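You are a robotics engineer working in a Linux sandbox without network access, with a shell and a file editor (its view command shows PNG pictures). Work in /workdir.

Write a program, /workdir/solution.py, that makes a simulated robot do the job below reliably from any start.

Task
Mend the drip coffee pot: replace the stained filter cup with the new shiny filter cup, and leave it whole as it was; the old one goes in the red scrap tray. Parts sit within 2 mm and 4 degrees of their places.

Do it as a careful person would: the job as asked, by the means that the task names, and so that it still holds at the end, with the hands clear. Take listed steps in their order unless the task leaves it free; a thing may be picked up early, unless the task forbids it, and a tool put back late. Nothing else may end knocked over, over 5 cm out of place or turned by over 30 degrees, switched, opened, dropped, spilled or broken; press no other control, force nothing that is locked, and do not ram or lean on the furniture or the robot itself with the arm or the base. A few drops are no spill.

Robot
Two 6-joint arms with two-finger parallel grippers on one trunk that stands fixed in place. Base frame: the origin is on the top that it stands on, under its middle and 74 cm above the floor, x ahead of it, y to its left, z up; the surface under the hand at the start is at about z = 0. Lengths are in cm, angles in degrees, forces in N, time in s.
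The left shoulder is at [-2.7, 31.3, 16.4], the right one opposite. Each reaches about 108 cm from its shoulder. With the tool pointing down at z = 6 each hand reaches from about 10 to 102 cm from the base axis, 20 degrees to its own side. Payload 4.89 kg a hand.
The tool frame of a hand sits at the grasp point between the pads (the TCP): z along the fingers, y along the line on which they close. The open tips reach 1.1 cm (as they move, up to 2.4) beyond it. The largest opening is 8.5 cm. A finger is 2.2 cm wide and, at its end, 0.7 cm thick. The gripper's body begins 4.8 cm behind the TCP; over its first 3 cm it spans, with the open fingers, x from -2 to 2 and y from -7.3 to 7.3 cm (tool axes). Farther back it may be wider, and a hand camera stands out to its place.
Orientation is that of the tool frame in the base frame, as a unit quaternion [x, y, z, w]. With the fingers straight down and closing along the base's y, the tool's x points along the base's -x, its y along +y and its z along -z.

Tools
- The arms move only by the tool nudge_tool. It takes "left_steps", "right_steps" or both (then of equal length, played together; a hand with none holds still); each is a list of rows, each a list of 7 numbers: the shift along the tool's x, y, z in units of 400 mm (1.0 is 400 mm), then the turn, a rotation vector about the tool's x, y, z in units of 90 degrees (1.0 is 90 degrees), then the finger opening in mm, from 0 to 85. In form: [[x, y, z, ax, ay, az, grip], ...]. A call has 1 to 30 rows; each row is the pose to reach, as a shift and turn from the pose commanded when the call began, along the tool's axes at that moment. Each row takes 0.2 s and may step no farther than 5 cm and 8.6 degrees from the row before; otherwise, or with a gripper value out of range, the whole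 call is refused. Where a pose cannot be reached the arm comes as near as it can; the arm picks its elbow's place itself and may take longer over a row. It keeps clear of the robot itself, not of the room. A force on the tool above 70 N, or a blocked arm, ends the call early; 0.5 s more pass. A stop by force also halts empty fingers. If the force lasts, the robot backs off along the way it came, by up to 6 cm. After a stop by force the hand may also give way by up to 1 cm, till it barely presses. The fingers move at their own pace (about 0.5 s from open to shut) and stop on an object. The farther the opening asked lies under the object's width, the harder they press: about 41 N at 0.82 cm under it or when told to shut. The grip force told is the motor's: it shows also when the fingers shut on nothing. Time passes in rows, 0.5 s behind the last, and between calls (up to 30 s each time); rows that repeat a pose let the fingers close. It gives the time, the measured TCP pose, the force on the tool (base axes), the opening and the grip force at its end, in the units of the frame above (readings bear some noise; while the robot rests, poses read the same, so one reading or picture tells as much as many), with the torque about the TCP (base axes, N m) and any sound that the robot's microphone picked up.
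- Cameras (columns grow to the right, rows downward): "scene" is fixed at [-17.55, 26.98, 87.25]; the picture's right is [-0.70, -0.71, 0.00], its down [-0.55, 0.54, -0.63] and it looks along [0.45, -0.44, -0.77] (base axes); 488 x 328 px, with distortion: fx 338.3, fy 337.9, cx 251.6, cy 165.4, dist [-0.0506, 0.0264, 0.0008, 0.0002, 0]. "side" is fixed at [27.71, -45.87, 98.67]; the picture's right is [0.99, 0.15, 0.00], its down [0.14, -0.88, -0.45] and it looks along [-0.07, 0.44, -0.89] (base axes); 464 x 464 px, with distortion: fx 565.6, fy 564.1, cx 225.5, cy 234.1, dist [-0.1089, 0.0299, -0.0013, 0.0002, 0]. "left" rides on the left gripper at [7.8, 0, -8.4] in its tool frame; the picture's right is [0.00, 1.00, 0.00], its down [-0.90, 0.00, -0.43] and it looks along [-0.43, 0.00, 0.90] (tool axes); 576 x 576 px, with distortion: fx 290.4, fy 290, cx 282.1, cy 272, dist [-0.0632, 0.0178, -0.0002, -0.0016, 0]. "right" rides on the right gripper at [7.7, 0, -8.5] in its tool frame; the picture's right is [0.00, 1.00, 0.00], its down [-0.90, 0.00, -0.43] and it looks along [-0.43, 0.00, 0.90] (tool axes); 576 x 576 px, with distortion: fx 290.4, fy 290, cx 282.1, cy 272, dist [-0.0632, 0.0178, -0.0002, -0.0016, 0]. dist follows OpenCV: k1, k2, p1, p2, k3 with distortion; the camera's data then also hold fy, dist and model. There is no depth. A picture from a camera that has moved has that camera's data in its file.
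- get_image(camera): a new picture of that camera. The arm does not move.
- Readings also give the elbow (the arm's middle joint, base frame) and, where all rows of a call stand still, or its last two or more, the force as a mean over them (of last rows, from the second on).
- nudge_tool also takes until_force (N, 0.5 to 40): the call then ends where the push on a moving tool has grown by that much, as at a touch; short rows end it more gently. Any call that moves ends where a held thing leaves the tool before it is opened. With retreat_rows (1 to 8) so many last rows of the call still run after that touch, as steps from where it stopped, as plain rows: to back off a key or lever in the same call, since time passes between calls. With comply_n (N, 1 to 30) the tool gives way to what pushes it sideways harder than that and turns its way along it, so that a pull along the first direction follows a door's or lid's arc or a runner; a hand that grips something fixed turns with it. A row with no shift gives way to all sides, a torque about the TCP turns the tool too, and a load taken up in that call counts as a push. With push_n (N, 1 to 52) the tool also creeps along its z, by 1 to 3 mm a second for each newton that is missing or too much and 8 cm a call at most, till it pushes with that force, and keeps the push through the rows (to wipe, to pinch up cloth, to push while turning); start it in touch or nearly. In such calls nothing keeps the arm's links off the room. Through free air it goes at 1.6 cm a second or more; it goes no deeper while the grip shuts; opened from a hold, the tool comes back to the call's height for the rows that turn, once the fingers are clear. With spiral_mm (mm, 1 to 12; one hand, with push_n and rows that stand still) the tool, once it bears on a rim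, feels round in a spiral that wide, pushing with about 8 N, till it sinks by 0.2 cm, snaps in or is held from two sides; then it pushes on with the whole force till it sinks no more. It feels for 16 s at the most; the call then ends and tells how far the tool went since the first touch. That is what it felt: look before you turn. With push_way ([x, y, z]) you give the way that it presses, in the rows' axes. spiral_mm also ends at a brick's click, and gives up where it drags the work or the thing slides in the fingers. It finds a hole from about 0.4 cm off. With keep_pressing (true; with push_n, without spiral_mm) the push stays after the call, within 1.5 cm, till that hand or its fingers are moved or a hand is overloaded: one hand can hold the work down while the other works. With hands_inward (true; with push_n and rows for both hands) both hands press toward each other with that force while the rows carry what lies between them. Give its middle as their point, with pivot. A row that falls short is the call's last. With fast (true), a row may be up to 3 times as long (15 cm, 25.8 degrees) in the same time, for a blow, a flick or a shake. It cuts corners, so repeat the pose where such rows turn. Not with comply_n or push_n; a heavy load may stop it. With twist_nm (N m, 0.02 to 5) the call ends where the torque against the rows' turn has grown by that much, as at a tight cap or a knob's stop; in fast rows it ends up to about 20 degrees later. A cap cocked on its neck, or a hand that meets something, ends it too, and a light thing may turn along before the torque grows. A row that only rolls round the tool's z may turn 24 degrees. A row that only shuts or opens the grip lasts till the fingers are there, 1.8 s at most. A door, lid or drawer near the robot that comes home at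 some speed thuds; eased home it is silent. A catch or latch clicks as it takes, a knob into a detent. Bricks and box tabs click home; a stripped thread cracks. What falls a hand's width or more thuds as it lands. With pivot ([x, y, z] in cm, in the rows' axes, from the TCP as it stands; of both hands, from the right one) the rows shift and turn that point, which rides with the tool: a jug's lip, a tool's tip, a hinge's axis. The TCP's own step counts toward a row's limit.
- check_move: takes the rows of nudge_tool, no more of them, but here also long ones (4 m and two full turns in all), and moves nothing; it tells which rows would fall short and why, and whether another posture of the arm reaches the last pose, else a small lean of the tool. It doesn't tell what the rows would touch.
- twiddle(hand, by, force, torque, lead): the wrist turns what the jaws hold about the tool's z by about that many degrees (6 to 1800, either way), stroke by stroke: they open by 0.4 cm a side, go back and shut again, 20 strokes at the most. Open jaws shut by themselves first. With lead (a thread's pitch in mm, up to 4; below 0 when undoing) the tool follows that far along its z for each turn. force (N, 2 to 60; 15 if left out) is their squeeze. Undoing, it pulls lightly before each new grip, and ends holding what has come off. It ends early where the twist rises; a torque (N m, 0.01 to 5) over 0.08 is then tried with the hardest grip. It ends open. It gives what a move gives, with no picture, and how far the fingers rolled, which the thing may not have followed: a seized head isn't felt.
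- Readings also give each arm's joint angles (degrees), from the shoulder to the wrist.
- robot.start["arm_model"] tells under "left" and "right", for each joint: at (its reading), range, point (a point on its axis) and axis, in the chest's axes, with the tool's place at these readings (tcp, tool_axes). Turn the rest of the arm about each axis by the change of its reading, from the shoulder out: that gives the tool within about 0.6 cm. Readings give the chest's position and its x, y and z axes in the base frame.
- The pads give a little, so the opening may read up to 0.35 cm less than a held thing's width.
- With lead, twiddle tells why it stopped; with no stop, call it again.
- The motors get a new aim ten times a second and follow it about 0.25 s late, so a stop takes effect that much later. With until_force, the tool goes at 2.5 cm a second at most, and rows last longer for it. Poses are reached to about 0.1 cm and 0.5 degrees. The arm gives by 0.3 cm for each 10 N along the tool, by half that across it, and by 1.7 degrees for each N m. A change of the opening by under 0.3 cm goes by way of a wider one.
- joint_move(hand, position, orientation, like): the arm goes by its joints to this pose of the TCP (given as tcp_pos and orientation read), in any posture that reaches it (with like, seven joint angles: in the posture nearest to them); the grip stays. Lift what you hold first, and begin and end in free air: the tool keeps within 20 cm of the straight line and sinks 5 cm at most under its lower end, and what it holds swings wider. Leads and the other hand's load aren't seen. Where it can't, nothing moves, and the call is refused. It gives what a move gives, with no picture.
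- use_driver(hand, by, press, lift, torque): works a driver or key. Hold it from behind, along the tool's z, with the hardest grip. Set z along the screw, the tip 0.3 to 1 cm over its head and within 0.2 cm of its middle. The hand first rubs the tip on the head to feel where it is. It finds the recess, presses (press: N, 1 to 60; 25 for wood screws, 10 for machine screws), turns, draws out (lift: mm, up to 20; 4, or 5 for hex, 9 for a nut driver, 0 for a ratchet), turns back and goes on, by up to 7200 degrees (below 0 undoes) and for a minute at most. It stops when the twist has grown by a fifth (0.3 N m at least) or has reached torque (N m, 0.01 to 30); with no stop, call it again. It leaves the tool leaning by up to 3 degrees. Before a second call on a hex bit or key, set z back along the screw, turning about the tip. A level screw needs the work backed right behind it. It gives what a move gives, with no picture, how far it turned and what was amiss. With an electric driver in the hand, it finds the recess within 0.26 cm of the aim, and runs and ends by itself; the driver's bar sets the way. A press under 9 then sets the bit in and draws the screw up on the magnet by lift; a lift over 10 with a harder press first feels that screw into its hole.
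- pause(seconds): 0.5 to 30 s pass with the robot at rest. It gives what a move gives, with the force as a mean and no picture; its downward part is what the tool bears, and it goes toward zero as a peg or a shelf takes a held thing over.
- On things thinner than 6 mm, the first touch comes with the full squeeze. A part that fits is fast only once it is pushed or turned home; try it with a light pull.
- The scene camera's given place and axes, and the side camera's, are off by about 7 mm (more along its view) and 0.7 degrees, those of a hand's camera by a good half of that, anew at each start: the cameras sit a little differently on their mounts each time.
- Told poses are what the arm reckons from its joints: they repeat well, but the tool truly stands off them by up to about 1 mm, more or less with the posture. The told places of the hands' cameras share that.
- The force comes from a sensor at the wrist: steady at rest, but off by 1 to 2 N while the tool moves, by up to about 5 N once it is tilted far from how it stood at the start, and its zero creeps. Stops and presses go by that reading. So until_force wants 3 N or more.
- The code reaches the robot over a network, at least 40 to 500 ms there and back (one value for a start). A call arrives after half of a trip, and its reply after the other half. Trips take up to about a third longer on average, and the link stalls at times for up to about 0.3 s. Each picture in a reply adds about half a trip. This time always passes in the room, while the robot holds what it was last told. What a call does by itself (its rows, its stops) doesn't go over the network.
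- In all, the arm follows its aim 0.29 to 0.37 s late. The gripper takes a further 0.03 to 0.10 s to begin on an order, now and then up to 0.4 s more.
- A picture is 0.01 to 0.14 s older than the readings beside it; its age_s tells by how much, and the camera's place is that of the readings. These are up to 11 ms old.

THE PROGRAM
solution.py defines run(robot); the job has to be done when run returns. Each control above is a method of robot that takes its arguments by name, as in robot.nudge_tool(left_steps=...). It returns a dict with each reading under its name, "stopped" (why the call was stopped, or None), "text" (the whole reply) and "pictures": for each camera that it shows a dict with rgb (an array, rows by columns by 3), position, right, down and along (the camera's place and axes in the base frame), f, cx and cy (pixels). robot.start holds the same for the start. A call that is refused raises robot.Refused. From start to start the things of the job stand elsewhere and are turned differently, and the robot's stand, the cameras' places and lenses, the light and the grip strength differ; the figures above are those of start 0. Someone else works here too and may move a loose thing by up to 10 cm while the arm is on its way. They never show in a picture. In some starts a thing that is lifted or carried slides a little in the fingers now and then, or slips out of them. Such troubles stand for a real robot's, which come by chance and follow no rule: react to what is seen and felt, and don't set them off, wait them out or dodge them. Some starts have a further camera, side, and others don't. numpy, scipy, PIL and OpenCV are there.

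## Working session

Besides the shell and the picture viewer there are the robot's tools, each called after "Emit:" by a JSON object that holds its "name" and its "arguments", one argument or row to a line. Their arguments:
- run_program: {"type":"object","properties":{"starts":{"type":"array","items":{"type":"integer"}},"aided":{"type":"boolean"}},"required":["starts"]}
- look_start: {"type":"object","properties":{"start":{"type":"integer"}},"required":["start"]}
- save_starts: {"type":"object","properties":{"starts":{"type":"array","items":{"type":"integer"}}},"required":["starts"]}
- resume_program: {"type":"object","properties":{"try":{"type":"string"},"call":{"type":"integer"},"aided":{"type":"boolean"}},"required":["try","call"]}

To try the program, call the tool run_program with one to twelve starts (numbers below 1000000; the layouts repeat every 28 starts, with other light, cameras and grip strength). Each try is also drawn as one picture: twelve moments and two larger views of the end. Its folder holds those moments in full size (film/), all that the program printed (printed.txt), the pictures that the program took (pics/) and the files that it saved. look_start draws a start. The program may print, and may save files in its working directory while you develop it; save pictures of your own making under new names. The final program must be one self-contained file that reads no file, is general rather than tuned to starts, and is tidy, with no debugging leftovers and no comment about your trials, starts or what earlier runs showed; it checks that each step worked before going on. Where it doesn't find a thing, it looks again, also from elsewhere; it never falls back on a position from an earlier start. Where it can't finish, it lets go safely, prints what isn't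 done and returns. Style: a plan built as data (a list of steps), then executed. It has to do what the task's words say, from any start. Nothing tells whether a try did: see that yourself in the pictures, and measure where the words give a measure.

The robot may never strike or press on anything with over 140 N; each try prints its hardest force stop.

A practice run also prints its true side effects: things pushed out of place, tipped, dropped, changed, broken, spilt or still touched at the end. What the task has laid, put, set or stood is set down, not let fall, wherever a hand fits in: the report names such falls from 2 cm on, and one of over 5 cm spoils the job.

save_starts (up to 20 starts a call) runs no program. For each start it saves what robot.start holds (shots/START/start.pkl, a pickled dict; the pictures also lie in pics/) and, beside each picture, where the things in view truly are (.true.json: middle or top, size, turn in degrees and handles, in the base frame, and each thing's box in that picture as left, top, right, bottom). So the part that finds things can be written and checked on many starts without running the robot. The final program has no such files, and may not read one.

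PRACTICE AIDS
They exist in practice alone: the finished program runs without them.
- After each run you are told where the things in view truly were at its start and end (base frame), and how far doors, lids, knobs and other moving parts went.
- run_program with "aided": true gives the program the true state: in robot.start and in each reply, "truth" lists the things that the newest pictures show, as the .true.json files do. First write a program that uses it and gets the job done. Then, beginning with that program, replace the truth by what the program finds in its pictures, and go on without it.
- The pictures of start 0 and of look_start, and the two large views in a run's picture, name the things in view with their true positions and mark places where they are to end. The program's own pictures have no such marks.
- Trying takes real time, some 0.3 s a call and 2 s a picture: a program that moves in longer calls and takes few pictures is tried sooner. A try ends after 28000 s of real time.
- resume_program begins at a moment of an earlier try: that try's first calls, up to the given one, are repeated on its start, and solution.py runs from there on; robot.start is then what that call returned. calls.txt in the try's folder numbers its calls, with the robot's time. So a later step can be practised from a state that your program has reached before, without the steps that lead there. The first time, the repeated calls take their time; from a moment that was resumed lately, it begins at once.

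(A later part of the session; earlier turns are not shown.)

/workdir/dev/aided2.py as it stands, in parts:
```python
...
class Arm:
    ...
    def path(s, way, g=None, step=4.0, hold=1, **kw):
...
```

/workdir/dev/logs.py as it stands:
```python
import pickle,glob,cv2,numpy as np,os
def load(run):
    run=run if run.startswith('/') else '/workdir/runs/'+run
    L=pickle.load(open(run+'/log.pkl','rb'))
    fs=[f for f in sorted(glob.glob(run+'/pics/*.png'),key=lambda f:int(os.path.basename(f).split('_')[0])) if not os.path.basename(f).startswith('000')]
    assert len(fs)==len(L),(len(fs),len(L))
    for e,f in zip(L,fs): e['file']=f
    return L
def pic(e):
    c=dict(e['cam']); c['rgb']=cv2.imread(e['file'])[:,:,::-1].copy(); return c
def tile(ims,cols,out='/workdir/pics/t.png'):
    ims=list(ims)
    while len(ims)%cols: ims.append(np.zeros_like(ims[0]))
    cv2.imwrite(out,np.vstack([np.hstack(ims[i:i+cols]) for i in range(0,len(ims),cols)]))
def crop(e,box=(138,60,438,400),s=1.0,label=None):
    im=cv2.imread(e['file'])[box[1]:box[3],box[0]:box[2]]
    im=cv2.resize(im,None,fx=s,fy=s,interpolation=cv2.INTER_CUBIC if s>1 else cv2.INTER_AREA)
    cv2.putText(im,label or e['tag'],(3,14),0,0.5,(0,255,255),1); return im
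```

```bash
cd /workdir; python - <<'E'
import sys; sys.path[:0]=['dev']
from logs import *
for run,nm in (('021_start64','drip coffee pot leaflet'),('021_start59','drip coffee pot leaflet'),('021_start56','drip pot')):
    L=load(run); last=None
    for i,e in enumerate(L):
        T={t['name']:t for t in e['truth'] or []}; t=T.get(nm)
        if t and (t['centre'],t['yaw'])!=last: last=(t['centre'],t['yaw']); print(run,i,e['call'],L[i-1]['call'],e['tag'],last)
E
echo; grep -A140 "DROP new cup" runs/021_start56/trace.txt | grep "FOUND\|reach\|pick_askew\|stand_up\|recover" | cut -c1-200 | head -32; echo;  grep -A120 "DROP disc .\ 20.29" runs/021_start54/trace.txt | grep "FOUND\|reach\|pick_askew\|best_p" | cut -c1-170 | head -20
```

```text
021_start64 0 2 251 locate_board ([17.4, -3.8, 13.3], 85.0)
021_start64 26 100 94 transfer/put_in_tray/carry_over/look ([18.5, -4.1, 13.3], 87.0)
021_start64 27 107 100 transfer/put_in_tray/locate_tray/views_round/look ([19.2, -4.2, 13.3], 89.0)
021_start59 0 3 324 locate_board ([17.0, -1.8, 13.3], 88.0)
021_start59 52 201 194 transfer/put_in_tray/locate_tray/views_round/look ([17.2, -1.9, 13.3], 89.0)
021_start56 0 3 316 locate_board ([21.8, -11.5, 4.2], -92.0)
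021_start56 40 194 155 transfer/find_again/seek/views_round/look ([23.0, -5.1, 4.2], -72.0)
021_start56 72 298 292 transfer/put_on_pot/insert/sight/look_down_on/look ([23.5, -5.1, 4.2], -79.0)

143 recover t262 [ 27.89 -13.74  14.4 ] err [0.   0.01 0.  ] yaw -90 op 0.99 F [0.4, -0.1, -0.2]   
144 recover t265 [ 27.89 -13.73  20.86] err [ 0.   -0.02  0.05] yaw -90 op 0.99 F [-0.1, -0.6, -0.5]   
  FOUND new cup middle [32.57 -6.84  3.5 ] tilt 99 bearing -3 ['pot'] TRUE ([32.7, -6.8, 3.5], 100)
    reach True [33.46 -6.89  4.16] lean 0 yaw -3
157 pick_askew t304 [33.46 -6.89 19.85] err [-0.09  0.03  0.  ] yaw -3 op 8.51 F [0.9, 0.1, -0.7]   
158 pick_askew t309 [33.46 -6.89  9.16] err [ 0.   -0.    0.04] yaw -3 op 8.51 F [0.2, -0.7, -0.5]   
159 pick_askew t312 [33.46 -6.89  4.16] err [ 0.   -0.05 -0.05] yaw -3 op 8.51 F [0.1, -0.4, -0.6]   
160 pick_askew t314 [33.46 -6.94  4.11] err [-0.01  0.    0.01] yaw -3 op 5.89 F [0.3, -0.5, 0.2]   
161 pick_askew t316 [33.45 -6.94  6.62] err [-0.03  0.02  0.01] yaw -3 op 5.89 F [-0.3, 0.3, -1.2]  HELD err [-3.41  0.25  5.55] tilt 100 
162 pick_askew t320 [33.42 -6.92 19.85] err [ 0.03 -0.02  0.03] yaw -3 op 5.89 F [0.5, -0.1, -0.7]  HELD err [-3.38  0.23  5.61] tilt 100 
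    reach True [ 20.54 -35.35   5.68] lean 56 yaw -105
164 stand_up t324 [ 20.54 -35.35  19.88] err [ 0.05  0.   -0.07] yaw -106 op 5.89 F [-3.1, 0.9, -5.2]  HELD err [0.64 2.24 3.03] tilt 44 
165 stand_up t331 [ 20.54 -35.35   7.18] err [ 0.   -0.02  0.06] yaw -105 op 5.89 F [-3.0, 0.0, -3.9]  HELD err [0.57 2.26 3.09] tilt 44 
166 stand_up t333 [ 20.54 -35.35   4.18] err [ 0.05 -0.2   3.34] yaw -106 op 5.89 F [-3.2, 0.6, -4.7] stopped in row 8 (left hand):  HELD err [0.65 2.24 3.04] tilt 43 
167 recover t334 [ 20.59 -35.55   9.97] err [ 0.    0.07 -0.15] yaw -106 op 5.89 F [-3.2, 0.6, -5.0]  HELD err [0.65 2.31 3.04] tilt 43 
    reach True [ 20.56 -35.29   5.68] lean 57 yaw -105
169 stand_up t336 [ 20.56 -35.29   9.82] err [-0.04 -0.1   0.01] yaw -105 op 5.89 F [-2.6, -0.1, -5.0]  HELD err [0.64 2.18 2.94] tilt 43 
170 stand_up t338 [ 20.56 -35.29   7.18] err [ 0.08 -0.15  1.18] yaw -105 op 5.89 F [-3.2, 0.8, -4.7] stopped in row 7 (left hand):  HELD err [0.54 2.16 2.93] tilt 42 
171 recover t339 [ 20.64 -35.44   9.97] err [ 0.    0.05 -0.1 ] yaw -105 op 5.89 F [-2.7, -0.5, -5.4]  HELD err [0.54 2.21 2.94] tilt 42 
    reach True [ 21.71 -35.26   5.68] lean 58 yaw -75
173 stand_up t341 [ 21.71 -35.26   9.87] err [-0.03  0.01  0.06] yaw -75 op 5.89 F [-2.9, -0.5, -5.2]  HELD err [-0.56  2.17  2.9 ] tilt 42 
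174 stand_up t343 [ 21.71 -35.26   7.18] err [0.35 0.28 3.45] yaw -75 op 5.89 F [-3.1, 0.1, -5.1] stopped in row 5 (left hand):  HELD err [-0.56  2.2   2.87] tilt 41 
    reach False [ 21.2  -31.     5.68] lean 59 yaw 90
    reach False [ 25.06 -21.     6.48] lean 59 yaw 90
    reach True [ 21.69 -35.22   5.68] lean 59 yaw -75
178 stand_up t345 [ 21.69 -35.22  10.63] err [-0.02  0.04  0.02] yaw -75 op 5.89 F [-1.9, -0.4, -5.6]  HELD err [-0.65  2.2   2.89] tilt 41 
179 stand_up t346 [ 21.69 -35.22   7.18] err [ 0.07 -0.16  2.76] yaw -76 op 5.89 F [-1.9, -0.2, -5.6] stopped in row 6 (left hand):  HELD err [-0.53  2.15  2.85] tilt 40 
    reach False [ 21.2  -31.06   5.67] lean 60 yaw 90
    reach False [ 25.06 -21.05   6.47] lean 60 yaw 90
    reach True [ 21.68 -35.16   5.67] lean 60 yaw -75
183 stand_up t348 [ 21.68 -35.16   9.94] err [0.07 0.   0.08] yaw -75 op 5.89 F [-2.4, -1.1, -5.4]  HELD err [-0.55  2.14  2.82] tilt 40 
184 stand_up t349 [ 21.68 -35.16   7.17] err [ 0.08 -0.11  3.11] yaw -75 op 5.89 F [-2.6, -0.8, -6.6] stopped in row 3 (left hand):  HELD err [-0.53  2.1   2.76] tilt 39 

     best_poses 0.24 [ 25.41 -13.23  -0.  ] t0 | 0.23 [ 26.29 -13.06   0.  ] t0 | 0.22 [ 21.12 -25.25   0.8 ] t0
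     best_poses 0.34 [ 25.61 -13.04   0.6 ] t20 | 0.27 [11.6   0.61  1.42] t22 | 0.26 [11.67  0.58  1.48] t22
     best_poses 0.41 [ 25.84 -15.35   2.38] t112 | 0.31 [27.45 15.45  2.45] t108 | 0.31 [27.41 15.57  2.57] t108
     best_poses 0.24 [ 32.54 -17.24   0.  ] t0 | 0.21 [ 26.41 -13.2    0.  ] t0
     best_poses 0.32 [ 32.27 -17.36   1.39] t16 | 0.28 [ 25.48 -13.11   0.83] t17 | 0.27 [ 31.85 -16.25   1.34] t16
     best_poses 0.47 [ 25.83 -15.35   2.47] t113 | 0.46 [ 25.78 -15.36   2.48] t113 | 0.22 [ 24.45 -15.22   2.38] t112
  FOUND disc middle [ 25.76 -13.05   1.5 ] tilt 113 bearing 92 ['pot', 'new cup'] TRUE ([25.7, -13.0, 1.5], 113)
    reach True [ 25.82 -15.01   3.18] lean 15 yaw -88
266 pick_askew t543 [ 25.78 -13.72  21.8 ] err [-0.08 -0.02 -0.02] yaw -88 op 8.51 F [-0.2, 0.5, 0.9]   
267 pick_askew t549 [ 25.78 -13.72   8.01] err [-0.01 -0.02  1.63] yaw -88 op 8.51 F [-0.3, 0.4, 1.8] stopped in row 27 (left hand):  
     best_poses 0.27 [ 26.47 -13.11   0.  ] t0 | 0.27 [ 26.47 -13.11   0.  ] t0 | 0.24 [ 21.47 -25.27   0.8 ] t0
     best_poses 0.35 [ 26.32 -13.04   1.  ] t15 | 0.29 [11.39  0.14  1.62] t19 | 0.29 [11.39  0.14  1.62] t19
     best_poses 0.46 [ 25.82 -15.37   2.47] t112 | 0.37 [27.45 15.2   2.5 ] t108 | 0.31 [27.31 14.1   2.65] t108
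     best_poses 0.13 [26.47 12.93  0.  ] t0 | 0.12 [26.89 17.02 -0.  ] t0 | 0.11 [26.56 14.46 -0.  ] t0
     best_poses 0.15 [26.46 16.44  0.97] t18 | 0.14 [26.48 12.91  0.65] t21 | 0.14 [26.47 15.2   1.03] t19
     best_poses 0.13 [24.8  14.36  2.98] t112 | 0.13 [26.03 15.63  2.44] t114 | 0.11 [24.73 12.64  2.87] t110
  FOUND disc middle [ 25.76 -13.05   1.5 ] tilt 113 bearing 92 ['pot', 'new cup'] TRUE ([25.7, -13.0, 1.5], 113)grep: warning: stray \ before white space
```

```bash
cd /workdir && python - <<'E'
import sys,glob,pickle; sys.path[:0]=['dev']
import numpy as np
for f in sorted(glob.glob('runs/*/log.pkl')):
    L=pickle.load(open(f,'rb')); last=None; ev=[]
    for i,e in enumerate(L):
        T={t['name']:t for t in e.get('truth') or []}; t=T.get('drip coffee pot leaflet')
        if t and (t['centre'],t['yaw'])!=last: last=(t['centre'],t['yaw']); ev.append((last[0][:2],last[1],e['tag'].split('/')[-3:][0]))
    if ev and (len(ev)>1 or ev[0][1]>0): print(f.split('/')[1],ev, 'tray',np.round(L[-1]['tray'][0][:2],1) if L[-1].get('tray') else '')
E
ls runs/021_start64/film; python - <<'E'
import pickle,numpy as np
np.set_printoptions(precision=1,suppress=True,linewidth=200)
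for s in (3,0):
    d=pickle.load(open(f'/workdir/shots/{s}/start.pkl','rb'))
    for side in ('left','right'):
        m=d['arm_model'][side]; print(s,side,d[side+'_tcp_pos'],d[side+'_joint angles'],d[side+'_elbow']); print(np.array(m['point']).tolist(),np.round(m['axis'],2).tolist(),m['at'],m['range'])
E
```

```text
008_start17 [([17.1, 3.8], 91.0, 'survey'), ([17.2, 3.8], 90.0, 'over')] tray 
008_start8 [([17.4, -3.8], 85.0, 'survey'), ([18.3, -2.8], 86.0, 'lost')] tray 
013_start3 [([17.0, -1.8], 88.0, 'survey'), ([17.1, -1.9], 88.0, 'down_old')] tray 
013_start8 [([17.4, -3.8], 85.0, 'survey'), ([18.7, -4.1], 88.0, 'carry_old'), ([18.9, -4.1], 88.0, 'above_old'), ([19.2, -4.2], 89.0, 'down_old')] tray 
014_start31 [([17.0, -1.8], 88.0, 'locate_board'), ([17.1, -1.9], 88.0, 'locate_tray')] tray [ 37.5 -33.3]
015_start41 [([16.5, 0.1], 91.0, 'locate_board')] tray [ 35.1 -32.7]
015_start44 [([16.0, 1.4], 89.0, 'locate_board')] tray [ 37.3 -34.9]
015_start45 [([17.1, 3.8], 91.0, 'locate_board')] tray [ 33.5 -32.8]
015_start46 [([16.9, 0.0], 89.0, 'locate_board')] tray [ 38.9 -31.9]
016_start44 [([16.0, 1.4], 89.0, 'locate_board'), ([16.0, 1.4], 88.0, 'views_round')] tray [ 37.  -32.9]
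019_start52 [([39.8, -11.1], -80.0, 'locate_board'), ([39.9, -11.1], -80.0, 'find_again'), ([40.1, -11.1], -79.0, 'find_again')] tray [18.  15.1]
019_start53 [([38.1, -13.0], -91.0, 'locate_board'), ([38.4, -13.1], -91.0, 'find_again'), ([38.5, -13.1], -91.0, 'find_again')] tray [16.4 15.8]
019_start59 [([17.0, -1.8], 88.0, 'locate_board')] tray [ 38.6 -31.3]
019_start64 [([17.4, -3.8], 85.0, 'locate_board')] tray [ 38.3 -33.5]
020_start53 [([38.1, -13.0], -91.0, 'locate_board'), ([38.1, -13.0], -92.0, 'find_again'), ([38.2, -13.0], -92.0, 'find_again')] tray [16.3 16.3]
020_start59 [([17.0, -1.8], 88.0, 'locate_board'), ([18.9, -2.1], 93.0, 'find_again')] tray [ 37.5 -33.3]
020_start64 [([17.4, -3.8], 85.0, 'locate_board')] tray [ 39.  -34.8]
021_start56 [([44.9, -12.4], -93.0, 'locate_board'), ([45.0, -12.4], -93.0, 'seek')] tray [26.  14.3]
021_start59 [([17.0, -1.8], 88.0, 'locate_board'), ([17.2, -1.9], 89.0, 'locate_tray')] tray [ 37.5 -33.4]
021_start64 [([17.4, -3.8], 85.0, 'locate_board'), ([18.5, -4.1], 87.0, 'put_in_tray'), ([19.2, -4.2], 89.0, 'locate_tray')] tray [ 39.  -34.7]
00_0s.png
01_34s.png
02_53s.png
03_79s.png
04_108s.png
05_131s.png
06_172s.png
07_203s.png
08_257s.png
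09_323s.png
10_382s.png
11_453s.png
3 left [65.36, 28.19, 27.28] [0.4, 14.6, 0.0, 84.3, 99.0, 90.0, 0.4] [16.68, 41.21, 57.5]
[[6.0, 42.0, 0.0], [5.91, 28.2, 0.0], [5.91, 28.2, 0.0], [16.7, 41.23, 41.13], [55.43, 40.97, 35.05], [55.34, 28.27, 35.05], [65.35, 28.2, 25.07]] [[0.0, 0.0, -1.0], [0.01, 1.0, 0.0], [0.0, 0.0, 0.0], [0.01, 1.0, 0.0], [-0.01, -1.0, 0.0], [1.0, -0.01, 0.0], [-0.0, -0.0, 1.0]] [0.39, 14.59, 0.0, 84.33, 98.99, 90.01, 0.39] [[-170.0, 170.0], [-95.0, 112.0], [0.0, 0.0], [2.0, 164.0], [-66.0, 273.0], [-170.0, 170.0], [-175.0, 175.0]]
3 right [47.49, -29.88, 39.7] [-1.8, -10.4, 0.0, 92.0, 81.6, 90.0, -1.7] [-1.61, -41.09, 58.2]
[[6.0, -42.0, 0.0], [6.43, -28.21, 0.0], [6.43, -28.21, 0.0], [-1.64, -41.06, 41.81], [37.12, -42.27, 47.52], [37.52, -29.57, 47.52], [47.5, -29.88, 37.52]] [[0.0, 0.0, 1.0], [0.03, 1.0, 0.0], [0.0, 0.0, 0.0], [0.03, 1.0, 0.0], [-0.03, -1.0, 0.0], [-1.0, 0.03, 0.0], [-0.0, 0.0, -1.0]] [-1.78, -10.39, 0.0, 92.0, 81.56, 89.99, -1.73] [[-170.0, 170.0], [-95.0, 112.0], [0.0, 0.0], [2.0, 164.0], [-66.0, 273.0], [-170.0, 170.0], [-175.0, 175.0]]
0 left [38.76, -1.69, 37.8] [39.0, 5.2, 0.0, 80.1, 85.4, 90.1, 39.0] [8.51, 39.11, 58.71]
[[6.0, 42.0, 0.0], [-2.68, 31.27, 0.0], [-2.68, 31.27, 0.0], [8.53, 39.06, 42.33], [38.9, 14.48, 45.57], [30.91, 4.61, 45.57], [38.71, -1.68, 35.6]] [[0.0, 0.0, -1.0], [0.63, 0.78, 0.0], [0.0, 0.0, 0.0], [0.63, 0.78, 0.0], [-0.63, -0.78, 0.0], [0.78, -0.63, 0.0], [-0.0, 0.0, 1.0]] [38.98, 5.15, 0.0, 80.11, 85.4, 90.08, 38.99] [[-170.0, 170.0], [-95.0, 112.0], [0.0, 0.0], [2.0, 164.0], [-66.0, 273.0], [-170.0, 170.0], [-175.0, 175.0]]
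0 right [40.99, -44.89, 33.16] [-27.2, -23.1, 0.0, 110.4, 87.3, 90.0, -27.2] [-8.49, -33.79, 55.5]
[[6.0, -42.0, 0.0], [12.3, -29.72, 0.0], [12.3, -29.72, 0.0], [-8.53, -33.76, 39.09], [26.31, -51.63, 40.96], [32.11, -40.33, 40.96], [41.0, -44.89, 30.96]] [[0.0, 0.0, 1.0], [0.46, 0.89, 0.0], [0.0, 0.0, 0.0], [0.46, 0.89, 0.0], [-0.46, -0.89, 0.0], [-0.89, 0.46, 0.0], [-0.0, 0.0, -1.0]] [-27.16, -23.12, 0.0, 110.39, 87.25, 89.99, -27.21] [[-170.0, 170.0], [-95.0, 112.0], [0.0, 0.0], [2.0, 164.0], [-66.0, 273.0], [-170.0, 170.0], [-175.0, 175.0]]
```

View /workdir/runs/021_start64/film.png

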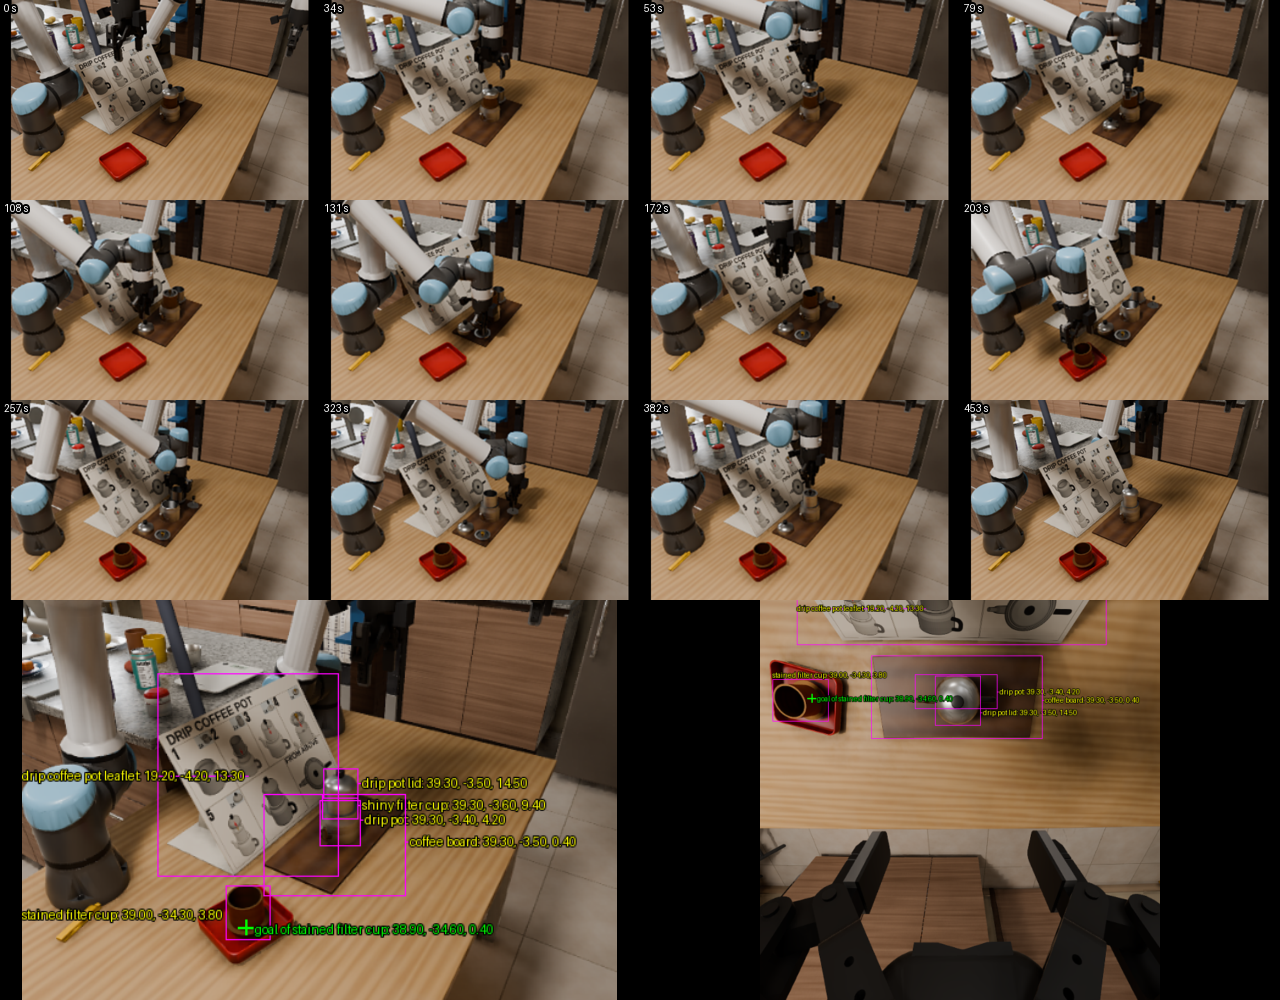

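```bash
cd /workdir && grep -A75 "DROP lid .38.73" runs/021_start59/trace.txt | grep "FOUND\|best_p" | cut -c1-170 | head -12; echo; grep -A75 "DROP disc . 15.76" runs/021_start54/trace.txt | grep "FOUND\|best_p" | cut -c1-170 | head -8; echo; grep -B14 "fingers didn't close on the lid" runs/021_start59/trace.txt | cut -c1-170; echo;  grep -B8 "new cup slipped" runs/021_start57/trace.txt | tail -9 | cut -c1-190
```

```text
     best_poses 0.45 [39.81 -3.64 12.2 ] t0
     best_poses 0.48 [39.31 -3.3  12.02] t21 | 0.45 [38.84 -3.42 12.97] t6 | 0.45 [39.78 -3.76 12.76] t11
     best_poses 0.38 [ 29.21 -14.91   0.  ] t0 | 0.30 [ 28.63 -14.92  -0.  ] t0 | 0.28 [ 28.62 -15.58   0.  ] t0
     best_poses 0.47 [ 29.15 -15.98   1.11] t19 | 0.45 [ 29.11 -14.58   1.24] t15 | 0.43 [ 29.03 -16.48   0.88] t19
     best_poses 0.41 [ 28.43 -16.49   3.79] t129 | 0.35 [ 29.78 -14.48   3.77] t130 | 0.33 [ 30.26 -15.77   3.45] t127
     best_poses 0.25 [39.78 -3.06 12.2 ] t0
     best_poses 0.29 [39.97 -3.14 12.54] t8 | 0.26 [39.66 -3.9  13.59] t8 | 0.23 [39.76 -4.18 12.52] t20
     best_poses 0.30 [ 28.82 -16.05   0.  ] t0 | 0.30 [ 29.01 -14.9   -0.  ] t0
     best_poses 0.40 [ 29.08 -16.09   0.9 ] t18 | 0.33 [ 28.76 -14.88   0.83] t17
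     best_poses 0.38 [ 28.63 -16.43   3.55] t127 | 0.34 [ 28.47 -16.19   3.68] t131 | 0.33 [ 29.69 -16.09   3.54] t129
  FOUND lid middle [38.72 -5.55 18.73] tilt 0 bearing 0 ['pot', 'stained cup', 'disc', 'dish'] TRUE ([30.0, -15.9, 2.6], 118)
     best_poses 0.46 [39.81 -3.62 12.2 ] t0 | 0.43 [39.37 -4.   12.2 ] t0

     best_poses 0.29 [11.44  0.47  0.8 ] t0 | 0.20 [12.88  2.46  0.8 ] t0 | 0.19 [10.57  0.72  0.8 ] t0
     best_poses 0.26 [11.76  0.59  1.47] t22 | 0.25 [11.52  0.63  0.78] t19 | 0.18 [20.27 -0.23  1.77] t20
     best_poses 0.49 [ 39.51 -44.08   3.78] t114 | 0.49 [ 39.51 -44.08   3.78] t114 | 0.15 [19.61 -4.36  3.54] t111
     best_poses 0.16 [ 42.31 -42.66   0.  ] t0 | 0.10 [ 39.71 -44.22  -0.  ] t0 | 0.10 [ 45.23 -47.5   -0.  ] t0
     best_poses 0.20 [ 41.92 -41.42   1.2 ] t11 | 0.18 [ 44.8  -46.86  -0.34] t14 | 0.18 [ 44.12 -41.43   2.31] t17
     best_poses 0.17 [ 37.12 -46.14   1.27] t115 | 0.17 [ 39.26 -46.86   1.58] t113 | 0.17 [ 37.25 -44.27   1.19] t116
  FOUND disc middle [ 15.73 -11.38  17.57] tilt 0 bearing 0 ['pot', 'stained cup'] TRUE ([15.5, -11.4, 8.9], 0)
     best_poses 0.30 [11.43  0.48  0.8 ] t0 | 0.19 [20.28 -0.19  0.8 ] t0 | 0.11 [ 15.64 -17.98   0.8 ] t0

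     fit ? n5 [ 34.65 -15.62   5.21] d [0.09 1.71 0.83] tilt 127.5
     best_poses 0.46 [ 33.7  -23.83   3.01] t127 | 0.44 [ 33.72 -21.84   3.63] t116 | 0.39 [ 33.85 -26.22   2.89] t131
  FOUND lid middle [ 34.95 -19.2    5.52] tilt 19 bearing -70 ['pot', 'stained cup', 'disc', 'dish'] TRUE ([38.5, 19.6, 2.3], 0)
    reach False [ 35.3  -20.15   8.4 ] lean 19 yaw 1
    reach False [ 35.3  -20.15   8.4 ] lean 19 yaw -28
    reach False [ 35.3  -20.15   8.4 ] lean 19 yaw 29
    reach False [ 35.3  -20.15   8.4 ] lean 19 yaw -59
    reach False [ 35.3  -20.15   8.4 ] lean 19 yaw 58
    reach False [ 35.3  -20.15   8.4 ] lean 10 yaw 0
    reach True [ 35.3  -20.15   8.4 ] lean 19 yaw -91
103 pick_askew t235 [ 35.87 -21.72  23.2 ] err [-0.12  0.04  0.02] yaw -91 op 3.28 F [0.8, 1.4, 0.0]   
104 pick_askew t240 [ 35.87 -21.72  13.11] err [ 0.01 -0.06  0.01] yaw -91 op 3.28 F [0.8, 0.8, -0.4]   
105 pick_askew t244 [ 35.3  -20.15   8.4 ] err [-0.09  0.    0.01] yaw -91 op 3.28 F [0.6, 0.0, -0.3]   
106 pick_askew t245 [ 35.21 -20.15   8.41] err [ 0.   -0.01  0.  ] yaw -91 op 0.0 F [0.7, 0.6, 0.2]   
!!! take off the lid: the fingers didn't close on the lid

153 pick/travel t292 [ 19.71 -20.41  11.8 ] err [-0.01  0.02  0.01] yaw -75 op 8.53 F [0.4, 0.0, 0.3]   
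154 PIC 39 transfer/pick/look
     search stained cup half 0.8 d [0. 0. 0.] score 0.85
     fit stained cup n2 [ 19.72 -20.41   0.81] d [0.   0.   0.01] tilt 0.0
155 pick t296 [ 19.72 -20.41   5.31] err [-0.01 -0.03  0.06] yaw -75 op 8.53 F [0.1, 0.1, 0.5]   
156 pick t297 [ 19.71 -20.44   5.37] err [0.   0.   0.01] yaw -75 op 5.91 F [0.5, -0.3, 0.1]   
157 pick t299 [ 19.72 -20.41   6.38] err [-0.04  0.06 -0.04] yaw -75 op 5.91 F [0.4, 0.0, -1.2]  HELD err [-0.03  0.08  0.07] tilt 0 
158 pick t302 [ 19.72 -20.41  14.47] err [ 0.    0.04 -0.02] yaw -75 op 0.0 F [0.6, 0.0, -0.4] stopped in row 7 (left hand):   
!!! fit the new cup: the new cup slipped out of the fingers
```

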